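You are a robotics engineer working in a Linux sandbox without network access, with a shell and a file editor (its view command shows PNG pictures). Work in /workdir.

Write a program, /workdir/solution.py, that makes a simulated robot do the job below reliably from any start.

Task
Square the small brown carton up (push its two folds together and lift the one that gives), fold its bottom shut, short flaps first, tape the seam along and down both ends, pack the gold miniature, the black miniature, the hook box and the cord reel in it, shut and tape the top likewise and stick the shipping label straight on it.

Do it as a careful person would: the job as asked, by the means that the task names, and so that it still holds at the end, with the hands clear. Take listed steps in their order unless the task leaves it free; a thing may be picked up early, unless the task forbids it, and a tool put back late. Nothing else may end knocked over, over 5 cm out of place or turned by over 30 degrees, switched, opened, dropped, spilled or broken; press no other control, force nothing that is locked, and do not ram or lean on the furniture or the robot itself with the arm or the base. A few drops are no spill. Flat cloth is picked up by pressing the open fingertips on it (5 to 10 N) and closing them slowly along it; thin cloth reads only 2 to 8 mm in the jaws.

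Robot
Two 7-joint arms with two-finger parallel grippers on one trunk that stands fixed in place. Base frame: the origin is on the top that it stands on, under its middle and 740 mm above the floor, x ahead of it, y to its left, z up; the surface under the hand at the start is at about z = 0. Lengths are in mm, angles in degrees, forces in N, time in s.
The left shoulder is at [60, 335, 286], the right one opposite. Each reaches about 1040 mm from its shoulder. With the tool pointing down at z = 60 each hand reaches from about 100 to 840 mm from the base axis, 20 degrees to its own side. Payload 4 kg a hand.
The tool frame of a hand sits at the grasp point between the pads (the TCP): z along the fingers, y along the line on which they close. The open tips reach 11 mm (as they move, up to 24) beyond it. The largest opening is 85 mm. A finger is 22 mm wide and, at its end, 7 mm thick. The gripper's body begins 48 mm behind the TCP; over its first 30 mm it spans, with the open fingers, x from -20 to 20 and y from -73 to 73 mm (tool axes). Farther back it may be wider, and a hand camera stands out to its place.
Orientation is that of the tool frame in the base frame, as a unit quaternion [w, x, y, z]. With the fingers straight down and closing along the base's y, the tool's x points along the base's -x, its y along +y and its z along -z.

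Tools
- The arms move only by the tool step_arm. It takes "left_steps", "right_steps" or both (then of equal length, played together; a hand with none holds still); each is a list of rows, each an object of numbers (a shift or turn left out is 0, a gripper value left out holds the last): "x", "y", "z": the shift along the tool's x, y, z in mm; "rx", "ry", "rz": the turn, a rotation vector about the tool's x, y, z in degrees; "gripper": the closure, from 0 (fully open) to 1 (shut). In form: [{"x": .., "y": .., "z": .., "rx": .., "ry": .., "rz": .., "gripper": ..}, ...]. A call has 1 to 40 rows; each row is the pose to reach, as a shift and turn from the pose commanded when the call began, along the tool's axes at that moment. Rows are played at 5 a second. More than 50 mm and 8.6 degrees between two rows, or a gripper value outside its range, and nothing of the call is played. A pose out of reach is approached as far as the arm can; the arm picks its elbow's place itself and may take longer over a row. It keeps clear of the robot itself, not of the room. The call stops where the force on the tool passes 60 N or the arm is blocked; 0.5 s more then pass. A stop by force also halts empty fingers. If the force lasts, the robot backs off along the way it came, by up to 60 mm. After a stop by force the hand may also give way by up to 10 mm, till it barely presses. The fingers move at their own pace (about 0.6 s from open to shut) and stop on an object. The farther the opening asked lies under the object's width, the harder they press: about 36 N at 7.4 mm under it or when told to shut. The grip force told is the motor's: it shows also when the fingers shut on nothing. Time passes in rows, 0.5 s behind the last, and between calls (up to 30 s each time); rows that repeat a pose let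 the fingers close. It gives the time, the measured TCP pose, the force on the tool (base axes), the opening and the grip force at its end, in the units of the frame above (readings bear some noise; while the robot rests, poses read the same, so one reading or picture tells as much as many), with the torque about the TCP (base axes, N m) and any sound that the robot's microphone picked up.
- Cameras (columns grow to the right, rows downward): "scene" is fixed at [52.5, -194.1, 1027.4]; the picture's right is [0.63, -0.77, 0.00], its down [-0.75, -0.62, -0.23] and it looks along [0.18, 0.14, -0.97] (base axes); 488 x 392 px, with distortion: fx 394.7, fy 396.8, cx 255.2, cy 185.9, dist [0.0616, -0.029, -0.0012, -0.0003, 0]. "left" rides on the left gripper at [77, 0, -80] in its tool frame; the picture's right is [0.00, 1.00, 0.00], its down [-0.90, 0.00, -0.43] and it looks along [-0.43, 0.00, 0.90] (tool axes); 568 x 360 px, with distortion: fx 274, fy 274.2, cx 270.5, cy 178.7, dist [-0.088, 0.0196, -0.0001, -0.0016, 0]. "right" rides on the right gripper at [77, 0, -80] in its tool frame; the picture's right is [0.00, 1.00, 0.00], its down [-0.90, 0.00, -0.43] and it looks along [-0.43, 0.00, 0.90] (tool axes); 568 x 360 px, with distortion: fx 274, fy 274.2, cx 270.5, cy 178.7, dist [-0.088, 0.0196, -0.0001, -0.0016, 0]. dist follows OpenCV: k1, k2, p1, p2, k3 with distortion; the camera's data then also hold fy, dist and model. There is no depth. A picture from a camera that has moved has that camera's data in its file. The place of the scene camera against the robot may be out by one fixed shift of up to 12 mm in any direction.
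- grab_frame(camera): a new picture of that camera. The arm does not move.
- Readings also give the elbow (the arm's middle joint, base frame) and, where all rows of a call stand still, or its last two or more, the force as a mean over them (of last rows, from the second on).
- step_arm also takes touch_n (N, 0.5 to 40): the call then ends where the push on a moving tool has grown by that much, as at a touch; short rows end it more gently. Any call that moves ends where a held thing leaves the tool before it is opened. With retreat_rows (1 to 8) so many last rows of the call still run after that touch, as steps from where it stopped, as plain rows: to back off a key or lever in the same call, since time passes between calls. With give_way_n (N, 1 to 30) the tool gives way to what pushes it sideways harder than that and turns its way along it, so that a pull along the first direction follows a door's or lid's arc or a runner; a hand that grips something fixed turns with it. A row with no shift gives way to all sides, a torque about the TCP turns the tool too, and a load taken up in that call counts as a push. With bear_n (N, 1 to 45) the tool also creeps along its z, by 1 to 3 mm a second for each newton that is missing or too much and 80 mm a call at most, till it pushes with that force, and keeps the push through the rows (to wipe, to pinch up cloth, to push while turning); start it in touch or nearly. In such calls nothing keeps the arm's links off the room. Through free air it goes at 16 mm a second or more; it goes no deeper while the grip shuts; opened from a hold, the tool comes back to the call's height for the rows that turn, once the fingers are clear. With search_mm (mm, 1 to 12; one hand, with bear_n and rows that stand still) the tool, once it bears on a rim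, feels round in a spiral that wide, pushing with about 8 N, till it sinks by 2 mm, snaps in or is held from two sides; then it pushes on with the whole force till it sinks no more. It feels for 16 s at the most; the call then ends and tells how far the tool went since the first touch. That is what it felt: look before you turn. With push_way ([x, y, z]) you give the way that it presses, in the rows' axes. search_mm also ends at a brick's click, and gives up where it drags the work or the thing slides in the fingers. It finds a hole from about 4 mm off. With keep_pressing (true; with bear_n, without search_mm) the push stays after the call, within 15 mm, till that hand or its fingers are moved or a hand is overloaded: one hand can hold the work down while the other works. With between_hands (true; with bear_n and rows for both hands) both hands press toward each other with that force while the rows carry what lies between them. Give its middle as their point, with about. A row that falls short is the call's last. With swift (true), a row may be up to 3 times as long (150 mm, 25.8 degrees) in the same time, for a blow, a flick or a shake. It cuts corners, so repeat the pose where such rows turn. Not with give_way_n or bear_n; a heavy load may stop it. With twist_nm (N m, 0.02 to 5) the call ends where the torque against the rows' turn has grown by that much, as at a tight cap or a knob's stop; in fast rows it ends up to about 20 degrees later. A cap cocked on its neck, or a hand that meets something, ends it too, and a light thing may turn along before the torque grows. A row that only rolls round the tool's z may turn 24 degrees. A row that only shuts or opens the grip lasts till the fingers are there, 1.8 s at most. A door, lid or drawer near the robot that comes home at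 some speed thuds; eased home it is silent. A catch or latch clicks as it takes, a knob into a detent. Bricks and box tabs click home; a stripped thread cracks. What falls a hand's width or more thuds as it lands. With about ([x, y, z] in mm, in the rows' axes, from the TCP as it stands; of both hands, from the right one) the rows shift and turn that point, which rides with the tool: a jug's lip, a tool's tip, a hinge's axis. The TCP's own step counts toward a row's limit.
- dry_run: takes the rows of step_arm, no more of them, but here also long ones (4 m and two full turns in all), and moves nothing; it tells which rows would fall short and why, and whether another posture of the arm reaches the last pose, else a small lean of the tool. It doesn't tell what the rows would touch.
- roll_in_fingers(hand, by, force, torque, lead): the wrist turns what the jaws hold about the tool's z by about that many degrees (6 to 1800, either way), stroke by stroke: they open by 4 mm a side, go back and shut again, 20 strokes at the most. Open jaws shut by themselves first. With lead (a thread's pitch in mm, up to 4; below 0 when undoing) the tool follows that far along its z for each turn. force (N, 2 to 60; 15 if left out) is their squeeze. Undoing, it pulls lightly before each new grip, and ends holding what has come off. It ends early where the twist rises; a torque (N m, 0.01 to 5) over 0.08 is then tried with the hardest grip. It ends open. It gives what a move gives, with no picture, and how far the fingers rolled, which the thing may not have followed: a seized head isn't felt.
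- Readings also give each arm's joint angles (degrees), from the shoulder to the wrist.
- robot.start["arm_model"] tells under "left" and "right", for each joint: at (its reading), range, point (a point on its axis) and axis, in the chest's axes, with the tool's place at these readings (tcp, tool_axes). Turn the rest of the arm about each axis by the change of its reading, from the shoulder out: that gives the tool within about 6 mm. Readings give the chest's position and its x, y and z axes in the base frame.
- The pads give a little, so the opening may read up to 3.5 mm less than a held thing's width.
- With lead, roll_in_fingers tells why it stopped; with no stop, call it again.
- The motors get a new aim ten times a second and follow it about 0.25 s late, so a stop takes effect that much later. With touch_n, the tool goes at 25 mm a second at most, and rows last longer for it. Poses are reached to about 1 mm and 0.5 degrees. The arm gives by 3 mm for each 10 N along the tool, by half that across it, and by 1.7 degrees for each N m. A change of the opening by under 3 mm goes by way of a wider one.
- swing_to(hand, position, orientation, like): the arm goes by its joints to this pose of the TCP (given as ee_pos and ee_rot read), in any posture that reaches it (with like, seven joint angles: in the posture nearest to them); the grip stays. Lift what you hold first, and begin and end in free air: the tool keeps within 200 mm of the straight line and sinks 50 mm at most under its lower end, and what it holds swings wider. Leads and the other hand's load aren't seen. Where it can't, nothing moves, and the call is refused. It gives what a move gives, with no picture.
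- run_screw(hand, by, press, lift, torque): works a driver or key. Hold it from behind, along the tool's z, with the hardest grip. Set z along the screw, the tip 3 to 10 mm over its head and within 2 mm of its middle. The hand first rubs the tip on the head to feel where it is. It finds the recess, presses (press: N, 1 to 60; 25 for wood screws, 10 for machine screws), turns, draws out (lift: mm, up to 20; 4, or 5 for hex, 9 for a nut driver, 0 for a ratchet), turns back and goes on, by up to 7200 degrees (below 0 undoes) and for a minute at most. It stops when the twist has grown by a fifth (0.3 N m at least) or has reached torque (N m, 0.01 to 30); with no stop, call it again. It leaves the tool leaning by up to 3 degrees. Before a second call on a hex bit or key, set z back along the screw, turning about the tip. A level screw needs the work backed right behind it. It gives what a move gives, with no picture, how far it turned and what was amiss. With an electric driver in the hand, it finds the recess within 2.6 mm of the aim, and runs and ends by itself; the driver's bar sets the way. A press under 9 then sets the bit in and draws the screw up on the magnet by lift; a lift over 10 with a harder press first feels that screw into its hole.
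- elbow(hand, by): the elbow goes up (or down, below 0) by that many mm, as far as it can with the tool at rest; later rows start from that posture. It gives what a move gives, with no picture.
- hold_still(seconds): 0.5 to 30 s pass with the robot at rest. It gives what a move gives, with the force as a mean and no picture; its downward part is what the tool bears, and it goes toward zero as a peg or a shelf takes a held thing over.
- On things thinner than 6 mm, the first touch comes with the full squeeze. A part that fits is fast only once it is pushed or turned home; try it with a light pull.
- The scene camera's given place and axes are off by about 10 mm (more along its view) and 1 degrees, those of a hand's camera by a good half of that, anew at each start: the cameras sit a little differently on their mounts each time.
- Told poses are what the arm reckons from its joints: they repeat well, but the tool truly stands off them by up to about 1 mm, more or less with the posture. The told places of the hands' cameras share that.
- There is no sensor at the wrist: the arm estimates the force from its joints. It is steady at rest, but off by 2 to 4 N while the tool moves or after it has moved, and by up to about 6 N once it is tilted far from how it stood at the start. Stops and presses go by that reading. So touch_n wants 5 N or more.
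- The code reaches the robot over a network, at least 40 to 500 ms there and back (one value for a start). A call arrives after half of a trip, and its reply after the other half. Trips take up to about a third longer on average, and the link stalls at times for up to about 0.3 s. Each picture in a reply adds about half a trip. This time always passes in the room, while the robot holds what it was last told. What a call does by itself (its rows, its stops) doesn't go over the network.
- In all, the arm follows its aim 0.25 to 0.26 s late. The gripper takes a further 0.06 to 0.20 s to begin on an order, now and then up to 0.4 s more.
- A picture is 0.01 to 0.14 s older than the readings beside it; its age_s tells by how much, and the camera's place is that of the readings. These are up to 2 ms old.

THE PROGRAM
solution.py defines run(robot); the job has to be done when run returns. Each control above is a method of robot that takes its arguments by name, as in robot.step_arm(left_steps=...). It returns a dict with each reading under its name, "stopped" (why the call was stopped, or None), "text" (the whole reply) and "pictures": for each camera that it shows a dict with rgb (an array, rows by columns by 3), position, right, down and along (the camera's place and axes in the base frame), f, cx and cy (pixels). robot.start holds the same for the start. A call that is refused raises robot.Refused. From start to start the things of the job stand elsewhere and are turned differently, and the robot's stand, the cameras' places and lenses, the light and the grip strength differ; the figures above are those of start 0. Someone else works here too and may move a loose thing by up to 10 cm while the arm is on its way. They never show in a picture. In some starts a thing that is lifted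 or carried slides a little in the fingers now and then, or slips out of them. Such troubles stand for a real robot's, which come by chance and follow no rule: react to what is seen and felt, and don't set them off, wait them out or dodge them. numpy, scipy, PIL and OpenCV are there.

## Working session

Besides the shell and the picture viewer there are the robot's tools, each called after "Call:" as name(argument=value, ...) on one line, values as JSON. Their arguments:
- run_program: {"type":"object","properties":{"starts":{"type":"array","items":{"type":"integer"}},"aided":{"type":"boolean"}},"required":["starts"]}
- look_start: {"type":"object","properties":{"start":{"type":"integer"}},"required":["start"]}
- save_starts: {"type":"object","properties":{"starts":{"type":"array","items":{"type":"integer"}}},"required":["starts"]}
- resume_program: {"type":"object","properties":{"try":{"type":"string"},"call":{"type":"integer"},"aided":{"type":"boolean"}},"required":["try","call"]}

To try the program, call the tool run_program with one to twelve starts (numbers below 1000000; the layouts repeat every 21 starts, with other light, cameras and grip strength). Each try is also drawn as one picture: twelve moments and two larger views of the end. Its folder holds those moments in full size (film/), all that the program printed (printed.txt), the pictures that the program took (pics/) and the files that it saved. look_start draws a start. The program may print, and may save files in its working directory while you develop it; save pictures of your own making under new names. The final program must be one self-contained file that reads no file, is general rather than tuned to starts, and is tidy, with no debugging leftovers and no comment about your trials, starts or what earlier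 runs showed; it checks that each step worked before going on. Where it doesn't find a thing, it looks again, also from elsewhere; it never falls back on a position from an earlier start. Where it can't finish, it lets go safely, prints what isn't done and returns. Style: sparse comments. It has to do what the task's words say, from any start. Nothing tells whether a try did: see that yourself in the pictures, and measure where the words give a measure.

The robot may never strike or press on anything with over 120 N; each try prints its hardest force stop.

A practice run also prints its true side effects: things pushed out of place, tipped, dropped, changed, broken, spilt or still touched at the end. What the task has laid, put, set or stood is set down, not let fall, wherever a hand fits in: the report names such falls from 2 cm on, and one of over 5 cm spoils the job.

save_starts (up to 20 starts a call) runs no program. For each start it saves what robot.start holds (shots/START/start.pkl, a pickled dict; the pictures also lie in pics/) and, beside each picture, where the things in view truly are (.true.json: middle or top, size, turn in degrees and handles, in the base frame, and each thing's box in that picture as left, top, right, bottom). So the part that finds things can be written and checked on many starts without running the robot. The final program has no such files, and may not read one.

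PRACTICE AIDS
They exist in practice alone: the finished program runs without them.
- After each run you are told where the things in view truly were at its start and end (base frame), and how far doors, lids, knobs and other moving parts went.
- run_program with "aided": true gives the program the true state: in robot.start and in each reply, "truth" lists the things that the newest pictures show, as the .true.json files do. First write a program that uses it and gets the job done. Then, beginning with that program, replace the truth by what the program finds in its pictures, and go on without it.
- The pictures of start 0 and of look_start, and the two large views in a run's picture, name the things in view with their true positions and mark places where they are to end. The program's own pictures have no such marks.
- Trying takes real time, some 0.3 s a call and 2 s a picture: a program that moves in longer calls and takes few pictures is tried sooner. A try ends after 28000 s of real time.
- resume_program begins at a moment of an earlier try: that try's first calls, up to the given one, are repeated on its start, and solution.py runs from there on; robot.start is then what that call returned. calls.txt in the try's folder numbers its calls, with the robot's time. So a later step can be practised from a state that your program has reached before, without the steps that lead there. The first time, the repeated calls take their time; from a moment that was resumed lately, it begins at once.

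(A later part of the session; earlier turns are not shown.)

```bash
cd /workdir; cat src/p4.py
```

```text
# ---------------------------------------------------------------- hand poses for the single steps

DOWN = frame(-Z, X)
PARK = {'left': (V(300, 470, 300), DOWN), 'right': (V(300, -400, 330), DOWN)}
SURVEY = {'left': [((400, 150, 400), (220, 170, 0), X), ((260, 190, 400), (260, 170, 0), X),
                   ((300, 230, 330), (480, -50, 80), Z), ((330, 200, 430), (330, 120, 0), V(.3, -1, 0)),
                   ((330, 100, 420), (330, 170, 0), V(-.3, -1, 0))],
          'right': [((330, -470, 380), (230, -470, 0), X), ((330, -130, 430), (180, -170, 0), X),
                    ((300, -420, 320), (470, -130, 80), Z), ((280, -300, 430), (300, -230, 0), V(.3, 1, 0)),
                    ((300, -100, 420), (300, -220, 0), V(-.3, 1, 0))]}
LIFT = frame(V(0, -.3, -1), X)
FLOOR = 8
SLOTS = {'gold miniature': (19.5, -45, 90), 'black miniature': (-19.5, -45, 90),
         'hook box': (0, 55, -90), 'cord reel': (0, 55, -90)}


def on_flap(hinge, out, angle, R, radius, gap=0):
    """Shut fingertips on the outside of a flap that is folded in by angle."""
    c, s = np.cos(np.radians(angle)), np.sin(np.radians(angle))
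    normal = c * out + s * Z
    return rolling(hinge + radius * (c * Z - s * out) + (2 + gap) * normal, R, normal)


def gun_at(y, z, steep):
    """The tape gun with its roller at y and z over the seam, and its handle ahead and raised by steep."""
    G = frame(X, V(0, np.cos(np.radians(steep)), -np.sin(np.radians(steep))))
    return V(0, y, z) - G @ ROLLER, G


def pinching(edge, width, slide=(0, 0, 0)):
    """The left hand at the edge of a label that runs along x; its lower pad stays put as the fingers shut.

    slide: the label's shifts and turn in the fingers."""
    Q = rot(Y, 50) @ rot(Z, -slide[2])
    R = frame(Q @ rot(Z, -42) @ X, -Q @ rot(Z, -42) @ Y)
    return edge + Q @ V(11 - slide[0], -slide[1], width / 2) - 24 * R[:, 2], R, width


def laying(lying, z=0.):
    """Where a label's held edge is when that much of its free end lies flat; from the middle of its place."""
    rest = LABEL[0] - lying
    return V(LABEL[0] / 2 - lying - rest * .545, 0, rest * .84 + z)


def rubbing(x, y, z):
    """The right hand's shut fingertips on a label."""
    return touching(V(x, y, z), frame(V(-.3, -.5, -1), X), Z)


def gun_balls(p, R):
    """The tape gun as balls in the frame of a tool that has the pose p, R on it."""
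    balls = np.array([(x, -17, 0, 18) for x in range(-140, -20, 24)] + [(*c, 0, 34) for c in circle(27, *HUB[:2])[::3]]
                     + [(x, y, z, 14) for x, y in ((100, -32), (125, -20), (140, -49)) for z in (-16, 16)], float)
    return np.c_[(balls[:, :3] - p) @ R, balls[:, 3]]


def holding(size, tilt):
    """The hand's pose on a thing, in the thing's frame."""
    width, height = size[1:]
    return (height - 8 if height > 60 else reach(width) + 3 + abs(tilt) / 8 + 4 * lies_flat(size)) * Z, rot(Y, tilt) @ DOWN


def packing_place(name, size, tilt, packed):
    """A steady place in the carton's frame near the thing's usual one, the hand's pose there and how far that tips the thing."""
    walls = [Block((145 * s, 0, 0), 0, (100, 400, 200)) for s in (-1, 1)] + [Block((0, 160 * s, 0), 0, (400, 100, 200)) for s in (-1, 1)]
    usual = SLOTS[name]
    spots = [usual[:2]] + list(product(range(-60, 61, 5), range(-80, 81, 5)))
    places = [(x, y, yaw, lean, roll) for (x, y), yaw, lean, roll
              in product(spots, (90, -90, 0, 180), {tilt, tilt / 2, 0}, (0, -18, 18) if lies_flat(size) else [0])]

    def cost(place):
        x, y, yaw, lean, roll = np.subtract(place, (*usual, tilt, 0))
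        return np.linalg.norm([x, y, .02 * yaw, .3 * (yaw % 180), lean * size[2] / 25, 5 * roll])

    for apart, (x, y, yaw, lean, roll) in product((8, 2), sorted(places, key=cost)):
        column = Block((x, y, 0), yaw, (size[0], size[1], 200))
        if (np.abs(column.corners()[:, :2]) > (89, 104)).any():
            continue
        under = [b for b in packed if b.gap(column) < apart]
        z = max([FLOOR] + [b.c[2] + b.size[2] for b in under])
        steady = not under or any(b.c[2] + b.size[2] == z and b.part(0, 0, b.size * (.4, .4, 1)).distance(V(x, y, z)) < 1 for b in under)
        if steady and z + size[2] < 96:
            spot = Block((x, y, z), yaw, size)
            pose = spot.put((holding(size, tilt)[0] + .5 * abs(roll) * Z, rot(X, roll) @ holding(size, lean)[1]))
            if min(block_gap(placed(hand_balls(min(size[1] + 8, 85)), *pose), b) for b in walls + packed) > 1:
                return spot, pose, abs(tilt - lean) + abs(roll)
    raise Trouble(f'there is no room for the {name}')


def ways_to_lie(name, heights):
    """Sizes that the thing may lie with, and heights at which it may: on the bench, on the board or its edge, or those given."""
    a, b, c = ITEMS[name][1]
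    sizes = [(a, b, c), (a, c, b)] + [(max(b, c), min(b, c), a)] * (a != b)
    return [(size, z) for size in sizes for z in [*np.linspace(0, BOARD[2], 2 + lies_flat(size)), *heights]]


def open_places(item, blocks):
    """Places to which the thing can be dragged past the blocks, the roomiest and nearest first."""
    places = []
    for far, turn in product((50, 90, 140, 200), range(0, 360, 15)):
        goal = Block(item.at(*rot(Z, turn) @ X * far), item.yaw, item.size)
        gaps = np.array([[between(item, goal, k).gap(b) for b in blocks] for k in np.linspace(0, 1, far // 20 + 1)])
        room = min(gap for gap, b in zip(gaps[-1], blocks) if b.size[2] > 30)
        if (gaps >= np.minimum(gaps[0], 5) - 4).all() and 60 < goal.c[0] < 540 and abs(goal.c[1]) < 340:
            tipping = item.size[2] / item.size[1] * abs(np.sin(np.radians(turn)))
            places.append((min(room, 65) - far / 12 - 6 * tipping, goal))
    return [goal for _, goal in sorted(places, key=lambda p: -p[0])]


class Rise:
    """How the flat carton slides while it is squared up, and how the hands stand to it meanwhile.

    In the sliding frame the left fold stays at y = 205 and the right fold comes toward it."""
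    ANGLES = (0, 8, 14, 20, 26, 33, 41, 50, 62, 76, 90)
    SWEEP = np.r_[0, 10:27:2, 30:51:4, 56:91:7, 110, 129]
    USUAL = V(20, 38, -.68, .02, -.78, .55, -.9, .55, 18)
    LEAST, MOST = V(-30, 0, -1, 0, -1, .25, -1.3, .4, 0), V(40, 42, 0, .4, 0, 1, 0, 1.2, 25)

    def __init__(self, x):
        self.x, self.knots, self.fold, self.z = x, x[:12].reshape(4, 3), 203, 3
        self.left_x, self.right_x = x[12:14]
        self.leans = [frame(V(a, b, -1), -Y) for a, b in x[14:20].reshape(3, 2)]
        self.pitch = x[20]

    def place(self, angle):
        x, y, yaw = (np.interp(angle, (8, 26, 50, 90), column) for column in self.knots.T)
        return Block((x, y, 0), yaw, FLAT)

    def tube(self):
        return self.place(90).part(0, self.fold - 97, (TUBE[2], TUBE[0], TUBE[1]))

    def lifting(self, y, z):
        """The half-open left hand with the pad of its outer finger at y and the tip at z."""
        return V(self.left_x, y, z) - LIFT @ V(0, 22.5 * np.sign(LIFT[1, 1]), 21), LIFT, 45

    def stopping(self, y, z=6, k=0):
        R = slerp(*self.leans[:2], k)
        return V(self.right_x, y, z) - R @ V(-11, 0, 24), R, 0

    def beside(self):
        return self.place(0).put(self.lifting(215, 3)), self.place(0).put(self.stopping(-213))

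    def hands(self, angle):
        """From 90 degrees on the left hand goes on alone; its inner finger then presses the carton on to the bench."""
        squeeze = np.interp(angle, [4, 10, 18, 33, 50, 70, 90], [9.2, 6.3, 4.2, 2.9, 1.7, 1, 0])
        k, at = np.interp(angle, [30, 90], [0, 1]), self.place(angle)
        t, pushed = np.radians(angle), np.radians(min(angle, 90))
        return (at.put(self.lifting(self.fold - squeeze + 220 * (np.cos(t) - np.cos(pushed)),
                                    self.z + 220 * np.sin(t) - np.interp(angle, [20, 70, 90], [0, 3, 11]))),
                at.put(self.stopping(squeeze - 205 + 220 * (1 - np.cos(pushed)), 6 + 8 * k, k)))

    def leaving(self):
        return [self.place(90).put(self.stopping(y, z, 1)) for y, z in ((-7, 45), (-22, 130), (-37, 265))]

    def clamping(self, z, angle, half):
        """Both hands on the tube's side walls as it turns upright: the left turns it, the right is a pivot."""
        Q, tube = rot(Y, angle), self.tube()
        P = z * Z + Q @ V(-28, 0, 52)
        return (tube.put(rolling(P + half * Y, Q @ rot(Z, self.pitch * angle / 90) @ frame(-Y, X), Y, 85)),
                tube.put(touching(P - half * Y, self.leans[2], -Y)))

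    def outside(self, P, angle):
        """How far points are outside the carton."""
        at, t = self.place(angle), np.radians(angle)
        x, y, z = ((P - at.c) @ at.R).T
        y = y - 205 + 220 * np.cos(np.radians(min(angle, 90)))
        slant, over = y * np.sin(t) - z * np.cos(t), 220 * np.cos(t)
        return np.max([np.abs(x) - 146, z - 220 * np.sin(t) - 10, slant, -slant - 190 * np.sin(t) - 6,
                       y - max(over, 0), min(over, 0) - 190 - y], 0)


def edge_points(block):
    C = block.corners()
    return np.vstack([np.linspace(C[i], C[j], int(np.linalg.norm(C[i] - C[j]) / 14) + 2)
                      for i, j in combinations(range(8), 2) if i ^ j in (1, 2, 4)])


def plan_rise(flat, things, like=None):
    """The Rise that keeps carton and hands clearest of everything, and its least clearance.

    It may begin somewhere else, unless it is to be like an earlier one."""
    blocks = [b for name, thing in things.items() for b in thing if name != 'carton'] + [BRACKET]
    column = np.vstack([np.c_[circle(48, 60, -330), np.full(24, z)] for z in range(40, 240, 25)])
    points = np.vstack([edge_points(b) for b in blocks[:-1]] + [column])
    points = points[(points[:, 0] < 600) & (points[:, 2] < 240) & (np.abs(points[:, 1] + 100) < 380)]
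    bracket = edge_points(BRACKET)
    fixed = np.vstack([*COLUMNS.values(), MAST[2:12]])
    balls = {width: hand_balls(width)[6:] for width in (0, 45, 85)}
    here = V(*flat.c[:2], flat.yaw)

    def rise_of(x):
        return Rise(np.r_[here if like else x[:3], x[3:]])

    def clearances(x):
        rise = rise_of(x)
        at, standing = rise.place(0), rise.tube().part(0, 0, (TUBE[1], TUBE[0], TUBE[2]))
        pairs = [rise.hands(a) for a in Rise.ANGLES] + [rise.beside()]
        pairs += [(pairs[0][0], pose) for pose in rise.leaving()]
        pairs += [rise.clamping(*a) for a in ((113, 0, 120), (232, 0, 93), (260, 90, 93), (146, 90, 115))]
        gaps = [rise.outside(points, a).min() + 3 for a in Rise.SWEEP] + [standing.distance(points).min()]
        # A flap that brushes the bracket gives way.
        gaps += [rise.outside(bracket, a).min() + 8 for a in Rise.ANGLES]
        gaps += [between(flat, at, k).distance(points).min() + 12 for k in (.4, .7)]
        for hand, poses in zip(HANDS, zip(*pairs)):
            B = np.array([placed(balls[width], p, R) for p, R, width in poses])
            gaps += list((np.min([b.distance(B[..., :3]) for b in blocks], 0) - B[..., 3]).min(1))
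            gaps += list((np.linalg.norm(B[:, :, None, :3] - fixed[:, :3], axis=3) - B[..., 3:] - fixed[:, 3]).min((1, 2)) - 20)
            gaps += list(np.linalg.norm(B[:, -1, :3] - JOINTS[1] * V(1, SIDE[hand], 1), axis=1) - 240)
        return np.array(gaps + [(rise.outside(b[6:, :3], a) - b[6:, 3]).min() + 6 for b, a in zip(B, Rise.ANGLES)])

    def misfit(x):
        knots = np.vstack([here, rise_of(x).knots]) * (1, 1, 4)
        return np.r_[np.maximum(16 - clearances(x), 0) ** 1.5 / 2, .02 * np.diff(knots, axis=0).ravel(), .02 * (knots[-1] - (190, -135, -100)),
                     2 * (x[12:] - Rise.USUAL) / (Rise.MOST - Rise.LEAST)]

    guesses = [np.r_[first, (first + 3 * V(*end)) / 4, end, end - V(19, 33, 0), Rise.USUAL]
               for first, end in product((here, V(185, -135, -25)), ((205, -120, -30), (235, -60, -20), (230, -80, -42)))]
    fits = []
    for x in [like.x] if like else guesses:
        fits.append(least_squares(misfit, x, bounds=(np.r_[[-np.inf] * 12, Rise.LEAST], np.r_[[np.inf] * 12, Rise.MOST]), max_nfev=30, ftol=.004,
                                  x_scale=np.r_[[40, 40, 10] * 4, (Rise.MOST - Rise.LEAST) / 3], diff_step=1e-3))
        if clearances(fits[-1].x).min() > 12:
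            break
    x = min(fits, key=lambda fit: fit.cost).x
    return rise_of(x), clearances(x).min()
```

```bash
cd /workdir; sed -n 1,420p src/p5.py
```

```text
# ---------------------------------------------------------------- the job

class Job:
    def __init__(self, robot):
        self.rig = Rig(robot)
        self.flat = self.box = self.gun = self.hub = self.label = None
        self.on_gun, self.items, self.packed = ON_GUN, {}, {}

    def steps(self):
        return [('look round', self.survey), ('square the carton up', self.square_up), ('set it ready', self.bring),
                ('shut and tape the bottom', lambda: self.seal(WALLS + FLAP)), ('turn it over', self.turn_over),
                ('pack it', self.pack), ('shut and tape the top', lambda: self.seal(WALLS)),
                ('stick the label on', self.stick_label)]

    def park(self, hand):
        if np.linalg.norm(self.rig.pose(hand)[0] - PARK[hand][0]) > 10:
            self.rig.travel(hand, PARK[hand])

    def draw_back(self, hands=HANDS):
        rig = self.rig
        for hand in hands:
            p, R = rig.aim[hand]
            back = p - 50 * R[:, 2]
            if p[2] < 335:
                rig.go(hand, [(back, R), (ground(back, max(back[2], 335)), R)], v=20)

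    def set_down(self, hands):
        rig = self.rig
        drop = min(rig.aim[h][0][2] for h in hands)
        rig.move(**{h: shifted(rig.aim[h], -drop * Z) for h in hands}, v=5, touch_n=8)

    def move_carton(self, way, **options):
        try:
            self.rig.both(way, **options)
        except Trouble:
            self.set_down(HANDS)
            raise

    def give_up(self):
        rig = self.rig
        for hand in HANDS:
            with suppress(Trouble):
                if len(rig.load[hand]):
                    self.set_down([hand])
            rig.load[hand] = NOTHING
            with suppress(Trouble):
                rig.grip(hand, min(rig.width(hand) + 20, 85))
                self.draw_back([hand])

    # ---- finding things

    def seek(self, what, finder, hand, near, radius, views=()):
        """Calls finder(views, near, radius), with more views from elsewhere until it finds the thing."""
        views = list(views)
        found = finder(views, near, radius) if views else None
        for x, y, z in ((90, 0, 400), (150, -110, 370), (150, 110, 370), (-20, -90, 430), (-20, 90, 430), (230, 0, 340)):
            if found:
                return found
            eyes = [V(near[0] + x + more, near[1] + y, z) for more in (0, 70, 140)]
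            if view := self.rig.look_from(hand, eyes, ground(near)):
                views.append(view)
                found = finder(views, near, radius + 100) if len(views) > 1 else None
        if not found:
            raise Trouble(f"the {what} wasn't found")
        return found

    def note(self, name, thing):
        """Keeps where a thing is, and the room that it takes."""
        blocks = [thing]
        if name == 'label':
            self.label = thing
            self.rig.things['feeder'] = [thing.part(30, 0, (110, 116, LABEL_Z), -LABEL_Z)]
        elif name == 'tape gun':
            self.gun = thing
            blocks = [Block(thing.at(*HUB[:2]), yaw, (106, 44, 58)) for yaw in range(0, 180, 45)]
            blocks += [thing.part(112, -25, (84, 76, 56)), thing.part(-85, -17, (138, 24, 46))]
        elif name in ITEMS:
            self.items[name] = thing
        self.rig.things[name] = blocks

    def survey(self):
        rig = self.rig
        rig.things = {'unknown': [Block((350, -100, 0), 0, (800, 1100, 105)), Block((620, -150, 0), 0, (260, 700, 265))]}
        views = {h: [rig.view(h, rig.last['pictures'][h])] for h in HANDS}
        rig.move(*[rig.aim[h] + (85,) for h in HANDS])
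        for hand in HANDS:
            self.park(other(hand))
            for eye, target, up in SURVEY[hand]:
                if view := rig.look_from(hand, [V(*eye), V(*eye) + 50 * Z], V(*target), [up]):
                    views[hand].append(view)
        left, right = views['left'], views['right']
        points = calibrate(left + right, list(rig.mounts.values()))
        for hand in HANDS:
            rig.table[hand] = table_colour(views[hand])
            for view in views[hand]:
                view.sort_colours(rig.table[hand])
        self.flat = self.seek('carton', find_flat, 'right', V(150, -180), 190, left + right)
        self.note('carton', self.flat)
        self.note('label', self.seek('label', find_label, 'right', V(330, -330), 170, right))
        self.note('tape gun', self.seek('tape gun', find_gun, 'right', V(160, -500), 170, right))
        for name in ('cord reel', 'gold miniature', 'hook box', 'black miniature'):
            self.note(name, self.seek(name, self.item_finder(name), 'left', V(260, 200), 270, left))
        middle = np.mean([item.c for item in self.items.values()], axis=0)
        self.note('board', self.seek('board', find_board, 'left', middle, 90, left))
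        if leaflet := find_leaflet(points):
            rig.things['leaflet'] = leaflet
            del rig.things['unknown']
        else:
            rig.things['leaflet'] = rig.things.pop('unknown')[1:]

    def work_place(self):
        feeder = self.rig.things['feeder'][0].corners()
        x, y = np.clip(self.label.corners()[:, 0].min() - 30, 228, 243), np.clip(feeder[:, 1].max() + 138, -100, -45)
        return Block((x, y, 0), 0, self.box.size)

    def item_finder(self, name, lies=None):
        others = [item for key, item in self.items.items() if key != name]
        lies = lies or [(ITEMS[name][1], BOARD[2])]
        return lambda views, near, radius: best(sightings(views, name, near, radius, others, lies))[1]

    def view_box(self, hand):
        eyes = [self.box.at(x, SIDE[hand] * y, z) for x, y, z in ((165, 260, 380), (150, 250, 440), (130, 300, 400), (60, 280, 420))]
        return self.rig.look_from(hand, eyes, self.box.at(z=70))

    def view_top(self):
        top = self.box.size[2]
        eyes = [self.box.at(x, y, top + z) for x, y, z in ((0, -230, 270), (0, -260, 250), (40, -290, 290), (70, -290, 230))]
        return self.rig.look_from('right', eyes, self.box.at(z=top - 40))

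    def locate(self, shut, hands=HANDS):
        """Finds the standing carton again and returns the views of it."""
        views = [self.view_box(hand) for hand in hands] + [shut and self.view_top()]
        views = list(filter(None, views))
        self.box = self.seek('carton', lambda views, near, radius: find_box(views, self.box, shut, radius),
                             hands[-1], self.box.c, 20, views)
        self.note('carton', self.box)
        return views

    def set_height(self, height):
        self.box = self.box.part(0, 0, TUBE[:2] + (height,))
        self.note('carton', self.box)

    # ---- squaring and standing up

    def measure_flat(self):
        flat = self.flat
        views = [self.rig.look_from(h, [flat.c + V(x, SIDE[h] * y, z) for x, y, z in ((130, 170, 400), (190, 190, 380), (190, 140, 440))],
                                    flat.at(20, 60 * SIDE[h])) for h in HANDS]
        self.flat = self.seek('carton', find_flat, 'right', flat.c, 120, filter(None, views))
        self.note('carton', self.flat)

    def hover_over_flat(self, *poses):
        """Whether the carton is still in its place once the hands are over it."""
        rig = self.rig
        poses = [shifted(pose, -135 * pose[1][:, 2]) for pose in poses]
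        for hand, pose in zip(HANDS, poses):
            rig.travel(hand, pose)
        rig.move(*poses, hold=1)
        seen = find_flat([rig.look(hand) for hand in HANDS], self.flat.c, 24, .1)
        return seen is not None and seen.off(self.flat) < 16

    def slide(self, goal):
        """Pushes the flat carton over the bench with the left hand's open fingertips on its top."""
        rig, flat = self.rig, self.flat

        def on_top(at, z):
            return at.put(touching(V(35, 20, z), DOWN, Z, 85))

        self.park('right')
        if self.hover_over_flat(on_top(flat, 0)):
            rig.move(on_top(flat, 25), v=25)
            rig.move(on_top(flat, 6), v=4, hold=2)
            # The fingertips can turn it only while it slides, so they also rub it to and fro.
            rubs = np.ceil(max(8 * abs(goal.yaw - flat.yaw) - np.linalg.norm(goal.c - flat.c), 0) / 32)
            ks = np.linspace(0, 1, int(max(goal.off(flat) / 8 + 2, 8 * rubs)) + 1)
            way = [between(flat, goal, k * (1.05 + 3 / goal.off(flat))) for k in ks]
            way = [Block(at.c - 16 * np.sin(np.pi * rubs * k) ** 2 * X, at.yaw, FLAT) for at, k in zip(way, ks)]
            rig.move([on_top(at, 6) for at in way[1:]] + [on_top(way[-2], 14), on_top(goal, 110)])
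            self.flat = goal
        self.measure_flat()

    def make_room(self):
        """Returns how to square the carton up, having pushed it to where that can begin."""
        rise, room = plan_rise(self.flat, self.rig.things)
        for _ in range(3):
            if rise.place(0).off(self.flat) < 25:
                now, left = plan_rise(self.flat, self.rig.things, rise)
                if left > min(room - 2, 9):
                    return now
            self.slide(rise.place(0))
        return plan_rise(self.flat, self.rig.things, rise)[0]

    def lift_fold(self, rise):
        """Pushes the two folds together and lifts the left one a little. Returns whether it came."""
        rig, place = self.rig, rise.place(0)
        left, right = rise.beside()
        rig.move(shifted(left, 20 * Z), shifted(right, 20 * Z), v=25)
        felt = rig.move(shifted(left, 8 * Z), right, v=4, touch_n=10)
        if felt:
            rig.move(shifted(left, -10 * Z), v=2, touch_n=6)
            rise.z = 4 + rig.pose('left')[0][2] - left[0][2]
            felt = rise.z < 7.5
        if felt:
            rig.move(rise.lifting(215, rise.z), rise.stopping(-205), within=place, v=4)
            felt = not rig.move(rise.lifting(185, rise.z), within=place, v=2, touch_n=8)
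        if felt:
            rise.fold = (rig.pose('left')[0] - place.put(rise.lifting(0, rise.z))[0]) @ place.R[:, 1]
            with suppress(Trouble):
                rig.move(*rise.hands(0), v=3, hold=2)
                rig.both([rise.hands(a) for a in range(2, 9, 2)], hold=2)
                if self.squeeze(place) > 6:
                    return True
        apart = [shifted(rig.aim[h], 10 * SIDE[h] * place.R[:, 1]) for h in HANDS]
        rig.move(*[[pose, shifted(pose, 20 * Z), shifted(pose, -135 * pose[1][:, 2])] for pose in apart], v=20)
        return False

    def square(self):
        rig = self.rig
        for _ in range(4):
            rise = self.make_room()
            if self.hover_over_flat(*rise.beside()) and self.lift_fold(rise):
                break
            self.measure_flat()
        else:
            raise Trouble("the carton's fold didn't rise")
        rig.both([rise.hands(a) for a in np.r_[9:27, 28:51:1.5]], v=12, hold=2)
        self.check_squeeze(rise.place(50), 1.5)
        rig.both([rise.hands(a) for a in range(52, 91, 2)], v=12, hold=2)
        rig.move(right=rise.leaving())
        # Bent well past square, the creases no longer pull the standing carton flat.
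        rig.move([rise.hands(a)[0] for a in range(93, 130, 3)], hold=2)
        rig.move([rise.hands(a)[0] for a in range(126, 89, -3)], hold=2)
        return rise

    def squeeze(self, at):
        """How far what is between the hands pushes them apart."""
        return (self.rig.give('left') - self.rig.give('right')) @ at.R[:, 1]

    def check_squeeze(self, at, least=2):
        if self.squeeze(at) < least:
            raise Slipped("the carton isn't between the hands")

    def stand(self, rise):
        """Stands the tube on its top flaps."""
        rig, tube, half = self.rig, rise.tube(), 97
        across = tube.R[:, 1]
        rig.move(right=rise.clamping(113, 0, half + 25)[1])
        rig.move(right=rise.clamping(113, 0, half + 2)[1], v=8)
        # The lying tube would fall flat, so the left hand turns on the fingertip that holds it.
        (p, R), (goal, turned, _), tilt = rig.aim['left'], rise.clamping(113, 0, half)[0], rot(tube.R[:, 0], -5)
        pad = V(0, 22.5 * np.sign(LIFT[1, 1]), 21)
        way = [(p + (R - Q) @ pad, Q) for Q in (slerp(R, tilt @ turned, k) for k in np.linspace(0, 1, 11)[1:])]
        rig.move(way + [(goal + 13 * across + 15 * Z, tilt @ turned), (goal, turned, 85)], v=15, hold=2)
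        rig.move(*rise.clamping(113, 0, half - 4), v=3, hold=2)
        self.check_squeeze(tube)
        turn = [(119 + 146 * np.sin(np.radians(a)) + 113 * np.cos(np.radians(a)), a) for a in range(0, 91, 6)]
        self.move_carton([rise.clamping(z, a, half - 4) for z, a in turn + [(156, 90)]], v=20, hold=1)
        self.check_squeeze(tube)
        rig.move(*rise.clamping(143, 90, half - 4), v=3, hold=2)
        left, right = rise.clamping(146, 90, half + 20)
        rig.move(left, right, v=5)
        rig.move(shifted(left, 30 * across + 190 * Z), shifted(right, 190 * Z - 10 * across))
        self.box = Block(tube.c, tube.yaw + 90, TUBE)
        self.note('carton', self.box)

    def square_up(self):
        for _ in range(3):
            try:
                return self.stand(self.square())
            except Slipped as slip:
                print(slip)
                self.draw_back()
                self.measure_flat()
        raise Trouble("the carton kept falling flat")

    def carry(self, goal):
        """Takes the open carton by its long flaps and sets it down at goal. Returns whether it caught them."""
        rig, box = self.rig, self.box

        def on_flaps(at, z, width):
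            return [at.put((V(95 * s, 0, box.size[2] - 11 + z), frame(-Z, -s * Y), width)) for s in (1, -1)]

        for hand, pose in zip(HANDS, on_flaps(box, 65, 68)):
            rig.travel(hand, pose)
        rig.move(*on_flaps(box, 65, 68), hold=1)
        caught = rig.move(*on_flaps(box, 0, 68), v=10, touch_n=12)
        if caught:
            rig.move(*on_flaps(box, 0, 0), hold=3)
            caught = min(rig.width(h) for h in HANDS) >= 1
        if caught:
            way = [on_flaps(between(box, goal, k), 15, 0) for k in np.linspace(0, 1, 15)]
            self.move_carton(way + [on_flaps(goal, 0, 0)], v=10, hold=2)
            self.box = goal
        rig.move(*[rig.aim[h] + (42,) for h in HANDS], hold=2)
        rig.move(*on_flaps(self.box, 65, 42), v=25)
        self.note('carton', self.box)
        return caught

    def bring(self):
        """Brings the open carton to the work place."""
        for _ in range(3):
            goal = self.work_place()
            caught = self.carry(goal)
            self.locate(False)
            if caught and self.box.off(goal) < 22:
                return
        raise Trouble("the carton couldn't be carried by its flaps")

    # ---- shutting and taping

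    def fold_short_flaps(self, top):
        """Ends with the left hand's open fingers holding both down."""
        rig, box = self.rig, self.box

        def flap(s, angle, gap=0):
            return on_flap(V(25, 110 * s, top - 3), s * Y, angle, frame(V(-.2, -.62 * s, -1), s * Y), 58, gap)

        def holding(y, z):
            return touching(V(-25, y, top + z), frame(V(.176, 0, -1), X), Z, 85)

        hover = [shifted(flap(s, 0, 25), 80 * Z) for s in (1, -1)]
        for hand, pose in zip(HANDS, hover):
            rig.travel(hand, box.put(pose))
        rig.move(*hover, within=box, hold=2)
        rig.move(flap(1, 0, 20), flap(-1, 0, 20), within=box, v=20)
        rig.both([(flap(1, a), flap(-1, a)) for a in range(0, 96, 5)], within=box, v=8, hold=2)
        rig.move([flap(1, a) for a in range(90, 30, -10)] + [shifted(flap(1, 40), 95 * Z)], within=box)
        rig.travel('left', box.put(holding(30, 130)))
        rig.move(holding(30, 60), within=box, v=20, hold=1)
        rig.move([holding(67.5 - 58 * np.sin(a), 58 * np.cos(a) - 2) for a in np.radians(range(35, 101, 5))], within=box, v=10, hold=2)
        rig.move(right=[shifted(flap(-1, 95), by) for by in (V(0, -40, 50), V(30, -70, 150))], within=box)
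        return [holding(10, 20), holding(20, 130)]

    def fold_long_flaps(self, top, withdraw):
        """Ends with the left hand's open fingers astride the seam."""
        rig, box = self.rig, self.box
        R = frame(V(.34, -.34, -.87), Z)

        def far(angle, gap=0, lean=.78):
            return on_flap(V(95, -78, top), X, angle, frame(V(-lean, 0, -1), -Y), 58, gap)

        def near(angle, gap=0):
            return on_flap(V(-95, -80, top), -X, angle, R, 62, gap)

        def astride(width, z):
            return touching(V(0, -49, top + z) - unit(X + Y) * (85 - width) / 2, R, Z, width)

        rig.travel('right', box.put(shifted(far(0, 25, .5), 70 * Z)))
        rig.move(right=[shifted(far(0, 25, .5), 70 * Z), far(0, 20)], within=box, v=20)
        rig.move(right=[far(a) for a in range(0, 91, 5)] + [far(90, -4)], within=box, v=8, hold=2)
        if withdraw:
            rig.move(withdraw, within=box, v=25)
        else:
            rig.travel('left', box.put(shifted(near(0, 25), 70 * Z)))
        rig.move([shifted(near(0, 25), 70 * Z), near(0, 20)], within=box, v=25)
        rig.move([near(a) for a in range(0, 91, 5)], within=box, v=8, hold=2)
        rig.move([astride(width, 6) for width in (15, 30, 45, 60, 72, 85)] + [astride(85, -2)], within=box, v=6, hold=2)
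        rig.move(right=[shifted(far(90), by) for by in (V(25, 0, 30), V(50, -80, 130))], within=box)
        self.set_height(top)

    def gun_pose(self, gun):
        """The right hand's pose that gives the held gun this pose."""
        return gun[0] + gun[1] @ self.on_gun[0], gun[1] @ self.on_gun[1]

    def over_gun(self, gun, z):
        return self.gun_pose((gun.at(z=GUN_Z + z), gun.R))

    def within_reach(self, gun):
        """The gun as the shutting fingers will turn it, if the wrist has to keep farther from the shoulder."""
        turned = [Block(gun.at(*ON_GUN[0]) - rot(Z, gun.yaw + turn) @ ON_GUN[0], gun.yaw + turn, gun.size) for turn in range(0, 25, 3)]
        return max(turned, key=lambda at: min([posture('right', *self.over_gun(at, z), -35)[1] for z in (0, 40, 160)] + [4]))

    def grasp_gun(self):
        """Takes the gun by its handle, without lifting it, and returns where it lies."""
        rig = self.rig
        self.on_gun = ON_GUN
        self.park('right')
        for _ in range(4):
            rig.travel('right', self.over_gun(self.within_reach(self.gun), 160), -35)
            seen = find_gun([rig.look_past_fingers('right')], self.gun.c, 12)
            if seen and seen.off(self.gun) < 9:
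                gun = self.within_reach(self.gun)
                rig.move(right=self.over_gun(gun, 55) + (55,), v=25)
                if rig.move(right=self.over_gun(gun, 0), v=5, touch_n=12) and 17 < rig.grip('right', 0) < 27:
                    self.hub = hub_in_hand(rig.look('right'), rig.pose('right'))
                    if self.hub is not None and np.abs(self.hub).max() < 9:
                        rig.load['right'] = gun_balls(*ON_GUN)
                        del rig.things['tape gun']
                        return gun
                rig.grip('right', 55)
                rig.move(right=self.over_gun(gun, 160), v=25)
            self.note('tape gun', self.seek('tape gun', find_gun, 'right', self.gun.c, 30))
        raise Trouble("the tape gun's handle wasn't caught")

    def stow_gun(self, home):
        rig = self.rig
        self.park('right')
        rig.travel('right', self.over_gun(home, 160), -35)
        self.follow_gun()
        rig.move(right=self.over_gun(home, 15), v=25)
        rig.move(right=self.over_gun(home, -1), v=3, hold=2)
        rig.load['right'] = NOTHING
        rig.grip('right', 55)
        rig.move(right=self.over_gun(home, 160), v=25)
        self.note('tape gun', home)
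        self.park('right')

    def follow_gun(self):
        """Allows for how the gun has slid in the fingers."""
        rig = self.rig
        now = hub_in_hand(rig.look('right'), rig.pose('right'))
        if now is not None:
            slide = now - self.hub
            back = rot(Y, -slide[3])
            self.on_gun = ON_GUN[0] - back @ slide[:3], back @ ON_GUN[1]
            rig.load['right'] = gun_balls(*self.on_gun)

    def tape(self, top):
```

```bash
cd /workdir; sed -n 420,812p src/p5.py
```

```text
    def tape(self, top):
        """Runs the gun up the left end, along the seam and down the right end, and cuts."""
        rig, box = self.rig, self.box

        def gun(y, z, steep):
            return self.gun_pose(gun_at(y, top + z, steep))

        def press(y, z, steep, give):
            """Moves the roller in from y until the end wall pushes it back by give; returns its aim."""
            side = np.sign(y)
            for _ in range(8):
                rig.move(right=gun(y, z, steep), within=box, v=3, hold=2)
                missing = give - side * rig.give('right', (ROLLER - self.on_gun[0]) @ self.on_gun[1]) @ box.R[:, 1]
                if missing < .7:
                    return y
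                y -= side * min(1.2 * missing, 5)
            raise Trouble("the tape gun didn't meet the carton")

        def holding(z):
            return touching(V(0, 80, top + z), frame(V(0, -.3, -1), Y), Z, 85)

        rig.travel('right', box.put(gun(TUBE[1] / 2 + 50, 25, 78)), -40 if top > 150 else -20)
        self.follow_gun()
        astride = shifted(rig.aim['left'], -4 * Z)
        rig.move(astride, box.put(gun(TUBE[1] / 2 + 28, -52, 82)), v=20)
        start = press(TUBE[1] / 2 + 8, -52, 82, 9)
        end = start - TUBE[1]
        rig.move(right=[gun(start, -12, 82), gun(start + 2, -5, 82)], within=box, v=6)
        corner = [gun(start - 1 + 9 * np.cos(a), 9 * np.sin(a) - 2, 82) for a in np.radians([22, 45, 67, 90])]
        rig.move(right=corner + [gun(start - 14, 7, 80), gun(start - 29, 7, 78)], within=box, v=4, hold=1)
        rig.move([shifted(astride, box.R @ by) for by in (V(-20, 0, 40), V(-100, -10, 70), V(-115, 100, 115), V(-80, 230, 160))])
        rig.move(right=[gun(40, 7, 70), gun(-40, 7, 55), gun(end + 19, 7, 40)], within=box, v=8, hold=1)
        rig.travel('left', box.put(holding(90)))
        rig.move([holding(40), holding(10)], within=box, v=15)
        rig.move(holding(-8), within=box, v=4, hold=2)
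        # A flap may overhang the wall, and the roller would wedge on it.
        corner = [gun(end - y, z, 20) for y, z in ((2, 9), (8, 7), (13, 3), (16, -4), (16, -18))]
        rig.move(right=[gun(end + 8, 8, 22)] + corner, within=box, v=4, w=4)
        end = press(end - 11, -22, 20, 5)
        rig.move(right=gun(end, -58, 20), within=box, v=4, hold=1)
        rig.move(right=[gun(end - 1, -56, 50), gun(end - 3, -56, 58)], within=box, w=3.5, hold=2)
        rig.move(right=[gun(end - 33, -45, 58), gun(end - 53, 0, 60)], within=box, v=10)
        rig.move([holding(40), holding(130)], within=box)

    def use_gun(self, top):
        """Fetches the gun, tapes and puts it back. If it slips out, it is picked up again."""
        rig, home, taped = self.rig, None, False
        for _ in range(3):
            lying = self.grasp_gun()
            home = home or lying
            try:
                rig.move(right=self.over_gun(lying, 160), v=25)
                if not taped:
                    self.park('right')
                    self.tape(top)
                    taped = True
                return self.stow_gun(home)
            except Slipped as slip:
                print(slip)
                rig.load['right'], near = NOTHING, ground(rig.pose('right')[0])
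                self.draw_back(['right'])
                self.note('tape gun', self.seek('tape gun', find_gun, 'right', near, 200))
            except Trouble:
                with suppress(Trouble):
                    self.draw_back()
                    self.set_height(top + FLAP)
                    self.park('left')
                    self.stow_gun(home)
                raise
        raise Trouble('the tape gun kept slipping out')

    def seal(self, top):
        withdraw = self.fold_short_flaps(top)
        for _ in range(2):
            self.fold_long_flaps(top, withdraw)
            self.locate(True, ['right'])
            self.use_gun(top)
            views = self.locate(True)
            if min(tape_on_end(views, self.box, side) for side in (1, -1)) > .06:
                return
            withdraw = None
        raise Trouble("the tape doesn't run down both ends")

    # ---- turning over and packing

    def set_aslant(self):
        """Moves the carton, between two fingertips, to where the right arm has room to turn it over."""
        rig, box = self.rig, self.box
        goal = Block((262, self.work_place().c[1], 0), 15, box.size)

        def hands(at, z, gap):
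            return [at.put(touching(V(0, s * (TUBE[1] / 2 + gap), z), frame(V(-.45, -.45 * s, -1), s * Y), s * Y)) for s in (1, -1)]

        for hand, pose in zip(HANDS, hands(box, 235, 25)):
            rig.travel(hand, pose)
        rig.move(*hands(box, 235, 25), hold=2)
        rig.move(*hands(box, 150, 22), v=25)
        rig.move(*hands(box, 150, 2), v=8)
        rig.move(*hands(box, 150, -4), v=3, hold=2)
        self.check_squeeze(box)
        self.move_carton([hands(between(box, goal, k), 158, -4) for k in np.linspace(0, 1, 9)] + [hands(goal, 149, -4)], v=6, hold=2)
        rig.move(*hands(goal, 149, 15), v=5)
        rig.move(*hands(goal, 235, 25), v=25)
        self.box = goal
        self.note('carton', goal)

    def turn_over(self):
        """The right hand's open fingers turn the carton about the left hand's fingertips."""
        self.set_aslant()
        rig, box = self.rig, self.box
        middle, half = box.size[2] / 2, TUBE[1] / 2

        def hands(z, angle, pitch, gap):
            Q = rot(Y, angle)
            return (box.put(touching(z * Z + Q @ (12.5 * Z) + (half + gap) * Y, frame(V(-.64, -.74, -1), Y), Y)),
                    box.put(rolling(z * Z + Q @ (19.5 * Z) - (half + gap) * Y, rot(X, -pitch) @ Q @ frame(Y, -Z), -Y, 85)))

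        hover = [shifted(pose, 110 * Z) for pose in hands(middle, 0, 35, 25)]
        for hand, pose in zip(HANDS, hover):
            rig.travel(hand, pose)
        rig.move(*hover, hold=2)
        rig.move(*hands(middle, 0, 35, 25), v=25)
        rig.move(*hands(middle, 0, 35, 2), v=8)
        rig.move(*hands(middle, 0, 35, -4), v=3, hold=2)
        self.check_squeeze(box)
        way = [hands(middle + (175 - middle) * k, 0, 35 * (1 - k), -4) for k in np.linspace(0, 1, 9)[1:]]
        way += [hands(175, angle, 0, -4) for angle in range(6, 181, 6)]
        way += [hands(175 + (middle - 167) * k, 180, 33 * k, -4) for k in np.linspace(0, 1, 9)[1:]]
        self.move_carton(way, hold=1)
        self.check_squeeze(box)
        rig.move(*hands(middle - 1, 180, 33, -4), v=3, hold=2)
        left, right = hands(middle, 180, 33, 15)
        rig.move(left, right, v=4)
        rig.move(shifted(left, 170 * Z), shifted(right, box.R @ V(0, -40, 45)), v=25)
        self.bring()

    def obstacles(self, *but):
        return [b for name, thing in self.rig.things.items() for b in thing if name not in but]

    def room(self, hand, q, width, name):
        """The clearance of an arm that is at the thing, with the other one parked."""
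        A, near = arm_balls(hand, q, 85), arm_balls(hand, q, width)
        rest = np.vstack([arm_balls(other(hand), posture(other(hand), *PARK[other(hand)])[0], 85), COLUMNS[other(hand)]])
        return min([block_gap(near, b) for b in self.obstacles(name, 'board') + ROOM]
                   + [ball_gap(A, rest) - 40, ball_gap(A, MAST) - 20, ball_gap(A[:-14], np.vstack([A[-7:], COLUMNS[hand]])) - 25])

    def grasp(self, name, failed):
        """The best way to pick the thing up: joint angles, hand, the thing turned to suit it, the hand's tilt and the elbow's swivel."""
        rig, item = self.rig, self.items[name]
        length, width, height = item.size
        ways = [Block(item.c, item.yaw + turn, item.size) for turn in range(0, 360, 30 if length == width else 180)]
        ways += [Block(item.c, item.yaw + turn, (width, length, height)) for turn in (90, 270) if width < length < 72]
        options = []
        for hand, way, tilt, swivel in product(HANDS, ways, (0, -20, 20), (0, -20, 20)):
            p, R = way.put(holding(way.size, tilt))
            (q, margin), (_, above) = (posture(hand, p - back * R[:, 2], R, swivel) for back in (0, 120))
            if min(margin, above) > 5 and (room := self.room(hand, q, min(way.size[1] + 22, 85), name)) > 0:
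                effort = (.2 * abs(q[6] - rig.joints(hand)[6]) + abs(swivel) - 20 * SIDE[hand] + abs(tilt) * (2 + height / 40)
                          + 2 * (way.size[1] - width) + 150 * sum(np.abs(q - old).max() < 15 for old in failed))
                options.append((8 * min(room, 15) + 4 * min(margin, above, 15) - effort, (q, hand, way, tilt, swivel)))
        return best(options)[1]

    def drag_clear(self, name):
        """Draws the thing into the open with shut fingertips on its top; one that stands on end topples."""
        rig, item = self.rig, self.items[name]
        blocks = self.obstacles(name, *['board'] * int(item.c[2] > 3)) + FEET

        def on_top(at, R, z):
            return touching(at.at(z=at.size[2] + z), R, Z)

        for goal in open_places(item, blocks)[:10]:
            options = []
            for hand, a, b, up in product(HANDS, (0, -.4, .4), (0, -.4, .4), (X, Y, -X, -Y)):
                R = frame(V(a, b, -1), up)
                arms = [posture(hand, *on_top(between(item, goal, k), R, z)[:2]) for k, z in ((0, 130), (0, -10), (.5, -10), (1, -10))]
                if min(margin for _, margin in arms) > 5 and np.abs(arms[1][0] - arms[3][0]).max() < 90:
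                    room = min(self.room(hand, q, 0, name) for q, _ in arms)
                    options += [(min(room, 20) - 8 * np.hypot(a, b), (hand, R))] * int(room > 2)
            if options:
                break
        else:
            raise Trouble(f'neither hand can get at the {name}')
        hand, R = best(options)[1]
        self.park(other(hand))
        rig.travel(hand, on_top(item, R, 130))
        rig.go(hand, on_top(item, R, 130), hold=2)
        rig.go(hand, on_top(item, R, 25), v=25)
        rig.go(hand, on_top(item, R, -16), v=4, touch_n=6)
        z = rig.pose(hand)[0][2] - on_top(item, R, 0)[0][2] - 2.5
        rig.go(hand, [on_top(item, R, z), on_top(goal, R, z), on_top(goal, R, 25)], v=8, touch_n=25)
        rig.go(hand, shifted(rig.aim[hand], 130 * Z))
        self.note(name, goal)

    def pick(self, name, failed):
        """Lifts the thing; returns the hand, the thing as that holds it and the hand's tilt."""
        rig = self.rig
        grasp = self.items[name].size[2] < 90 and self.grasp(name, failed)
        if not grasp:
            self.drag_clear(name)
            raise Slipped(f'the {name} had to be drawn into the open')
        q, hand, item, tilt, swivel = grasp
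        width, known = item.size[1], self.items[name]

        def above(back):
            p, R = item.put(holding(item.size, tilt))
            return p - back * R[:, 2], R

        self.park(other(hand))
        rig.travel(hand, above(120), swivel)
        failed.append(q)
        seen = self.item_finder(name, [(known.size, known.c[2])])([rig.look_past_fingers(hand)], known.c, 12)
        if not seen or (np.abs((seen.c - known.c) @ known.R)[:2] > (16, 9)).any():
            raise Slipped(f"the {name} isn't where it was")
        trust = 1 if lies_flat(item.size) else .5
        turn = wrap(seen.yaw - known.yaw, 180) * (item.size[0] != width)
        item = Block(known.c + trust * (seen.c - known.c), item.yaw + trust * turn, item.size)
        try:
            rig.go(hand, above(40) + (min(width + 22, 85),), v=25, hold=1)
            rig.go(hand, above(0), v=5, touch_n=10)
            caught = rig.pose(hand)[0][2] < above(10)[0][2] and abs(rig.grip(hand, width - 9) - width + 1) <= 4
        except Trouble:
            caught = False
        if not caught:
            rig.grip(hand, min(width + 22, 85))
            rig.go(hand, above(120))
            raise Slipped(f"the {name} wasn't caught")
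        failed.pop()
        del rig.things[name]
        p, R = above(0)
        rig.load[hand] = np.array([(*(item.at(x, 0, width / 2) - p) @ R, width * .6) for x in np.linspace(-.5, .5, 5) * abs(item.size[0] - width)])
        rig.go(hand, [(p + 15 * Z, R), above(120)], v=30)
        return hand, item, tilt

    def pack_one(self, name, failed):
        rig = self.rig
        hand, item, tilt = self.pick(name, failed)
        width = item.size[1]
        spot, pose, tipped = packing_place(name, item.size, tilt, list(self.packed.values()))
        p, R = self.box.put(pose)
        rig.travel(hand, (p + (WALLS + FLAP + 40 - spot.c[2]) * Z, R))
        rig.go(hand, (p + (22 + tipped) * Z, R), v=25)
        rig.go(hand, (p - 1.5 * Z, R), v=3, touch_n=8)
        if rig.width(hand) < width - 5:
            raise Slipped(f'the {name} slipped out of the {hand} hand')
        rig.load[hand] = NOTHING
        rig.grip(hand, min(width + 8, 85))
        inward = (self.box.c - p) @ R[:, 1] / 2 * R[:, 1]
        rig.go(hand, [(p + 45 * Z, R), (ground(p + inward, 260), R)], v=25)
        self.packed[name] = spot
        del self.items[name]

    def find_again(self, name, near):
        """Looks for a thing that has been moved or has fallen: round near, in the carton, then all over the bench."""
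        rig, box, sighted = self.rig, self.box, []
        rig.things.pop(name, None)
        packed = [Block(box.at(*b.c), box.yaw + b.yaw, b.size) for b in self.packed.values()]
        others = self.obstacles('board', 'carton') + packed + FEET + [FAR_EDGE]
        lies = ways_to_lie(name, [b.c[2] + b.size[2] for b in packed if b.size[2] < 60])
        for hand, middle in (('left', near), ('left', box.c), ('left', (460, 240)), ('left', (170, 240)), ('right', (370, -130)), ('right', (170, -380))):
            self.park(other(hand))
            views = [rig.look_from(hand, [ground(middle) + (x + more, y, 420) for more in (0, 60, 120)], ground(middle))
                     for x, y in ((70, 0), (-20, 85), (-20, -85))]
            if len(views := list(filter(None, views))) > 1:
                sighted += sightings(views, name, middle, 240, others, lies)
            if best(sighted)[0] > 1.1:
                break
        score, item = best(sighted)
        if score < .75:
            raise Trouble(f"the {name} wasn't found")
        if box.distance(item.at(z=20)) < 0:
            self.packed[name] = Block((item.c - box.c) @ box.R, item.yaw - box.yaw, item.size)
            del self.items[name]
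        else:
            self.note(name, item)

    def pack(self):
        rig = self.rig
        for name in ITEMS:
            failed = []
            for _ in range(8):
                if name in self.packed:
                    break
                try:
                    self.pack_one(name, failed)
                except Slipped as slip:
                    print(slip)
                    near = self.items[name].c
                    for hand in HANDS:
                        if len(rig.load[hand]):
                            near, rig.load[hand] = rig.pose(hand)[0], NOTHING
                            rig.go(hand, (ground(rig.aim[hand][0], 290), rig.aim[hand][1]))
                        rig.grip(hand, 85)
                    self.find_again(name, near)
            if name not in self.packed:
                raise Trouble(f"the {name} couldn't be packed")
        self.locate(False)

    # ---- the label

    def peel_label(self):
        """Lifts the label's loose end on one finger, pinches it and draws the label off the feeder.

        Returns how the label lies in the fingers, or None if the hand met something."""
        rig, label = self.rig, self.label
        rig.travel('right', (V(380, -560, 330), DOWN))
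        right_arm = np.vstack([rig.balls('right'), COLUMNS['right']])

        def room(turn):
            pose = label.put(pinching(V(-12 - LABEL[0] / 2, 0, -2), 30, (0, 0, turn)))
            arm = arm_balls('left', posture('left', *pose[:2])[0], 30)
            return min(ball_gap(arm, right_arm) - 37, block_gap(arm, self.box), 3) - .1 * abs(turn)

        lie = V(0, 0, max(range(-9, 19, 3), key=room))

        def edge(x, z, width, y=0):
            return pinching(V(x - LABEL[0] / 2, y, z), width, lie)

        rig.travel('left', label.put(edge(0, 120, 30, 70)))
        rig.move([edge(0, 100, 30, 70), edge(-14, 40, 30, 15)], within=label, v=25)
        if not rig.move([edge(-14, 25, 30, 10), edge(-12, -2, 30)], within=label, v=5, hold=1, touch_n=12):
            rig.move([edge(-14, 40, 30, 15), edge(0, 120, 30, 70)], within=label, v=25)
            return None
        rig.move([edge(0, 0, 30), edge(3, 8, 30), edge(10, 20, 30)], within=label, v=3, hold=1)
        rig.move([edge(10, 20, width) for width in (24, 18, 12, 6, 0)], within=label, hold=3)
        rig.move([edge(x, z, 0) for x, z in ((14, 30), (25, 55), (35, 85), (40, 115), (40, 170))], within=label, v=5, hold=2)
        return lie

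    def fetch_label(self, goal):
        """Brings the label over its place and returns how it lies in the fingers."""
        rig = self.rig
        for _ in range(4):
            self.note('label', self.seek('label', find_label, 'right', self.label.c, 20))
            lie = self.peel_label()
            if lie is not None:
                rig.move(pinching(laying(0, 50), 0, lie), within=goal, v=15, w=4, hold=3)
                for eye in ((250, 30, 230), (240, 90, 270), (200, 130, 310)):
                    view = rig.look_from('right', [goal.at(*eye)], goal.at(25, 0, 100))
                    slide = view and label_in_hand(view, Block(goal.at(*laying(0, 50)), goal.yaw, LABEL))
                    if slide is not None:
                        return lie + slide[:3] + 5 * X
                view = rig.look_from('right', [self.label.c + V(x, -120, 300) for x in (0, 60)], self.label.c)
                if view and not find_label([view], self.label.c, 120):
                    return lie
            self.park('left')
        raise Trouble("the label didn't come off the feeder")

    def lay_label(self, goal, slide):
        """Sets the label's free end down and rolls it on; the right hand holds it while the left comes unstuck."""
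        rig = self.rig
        rig.move(pinching(laying(0, 8), 0, slide), within=goal, v=10, w=3, hold=3)
        rig.move([pinching(laying(lying), 0, slide) for lying in (0, 45, 78)], within=goal, v=4, hold=2)
        rig.travel('right', goal.put(rubbing(20, 0, 90)))
        rig.move(right=[rubbing(20, 0, 40), rubbing(20, 0, 10)], within=goal, v=15)
        rig.move(right=rubbing(20, 0, -4), within=goal, v=3, hold=2)
        loose = pinching(laying(78), 20, slide)
        rig.move(loose, within=goal, hold=3)
        rig.move([shifted(loose, by) for by in (V(-25, 0, -2), V(-70, 0, 5))], within=goal, v=4, hold=1)
        rig.move(shifted(loose, V(-110, 0, 110)), rubbing(45, 0, 30), within=goal)

    def rub_label(self, goal):
        """Strokes the label down toward the left hand, which backs the carton."""
        rig, box = self.rig, self.box

        def backing(gap, z):
            return touching(V(-30, TUBE[1] / 2 + gap, z), frame(V(-.42, -.45, -1), Y), Y, 85)

        rig.travel('left', box.put(backing(25, 190)))
        rig.move([backing(25, 190), backing(20, 70)], within=box, v=25)
        rig.move(backing(1, 70), within=box, v=5)
        for y in (0, -19, 19, -36, 36):
            rig.move(right=[rubbing(48, y, 8), rubbing(48, y, -4), rubbing(-54, y, -4), rubbing(-54, y, 8)], within=goal, v=12)
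        rig.move([box.put(backing(20, 70)), box.put(backing(30, 200))], goal.put(rubbing(20, 0, 130)), v=25)

    def stick_label(self):
        goal = Block(self.box.at(-47, 0, WALLS), self.box.yaw - 90, LABEL)
        self.lay_label(goal, self.fetch_label(goal))
        self.rub_label(goal)
        self.park('left')
        label = find_label(self.locate(True, ['right']), goal.c, 30, WALLS + 1)
        if not label or abs(wrap(label.yaw - self.box.yaw, 90)) > 4:
            raise Trouble("the label wasn't seen lying straight on the carton")


def run(robot):
    job = Job(robot)
    steps = job.steps()
    for k, (_, step) in enumerate(steps):
        try:
            step()
        except Exception as trouble:
            print(f"Stopped: {trouble}. Not done: {', '.join(name for name, _ in steps[k:])}.")
            job.give_up()
            return
```

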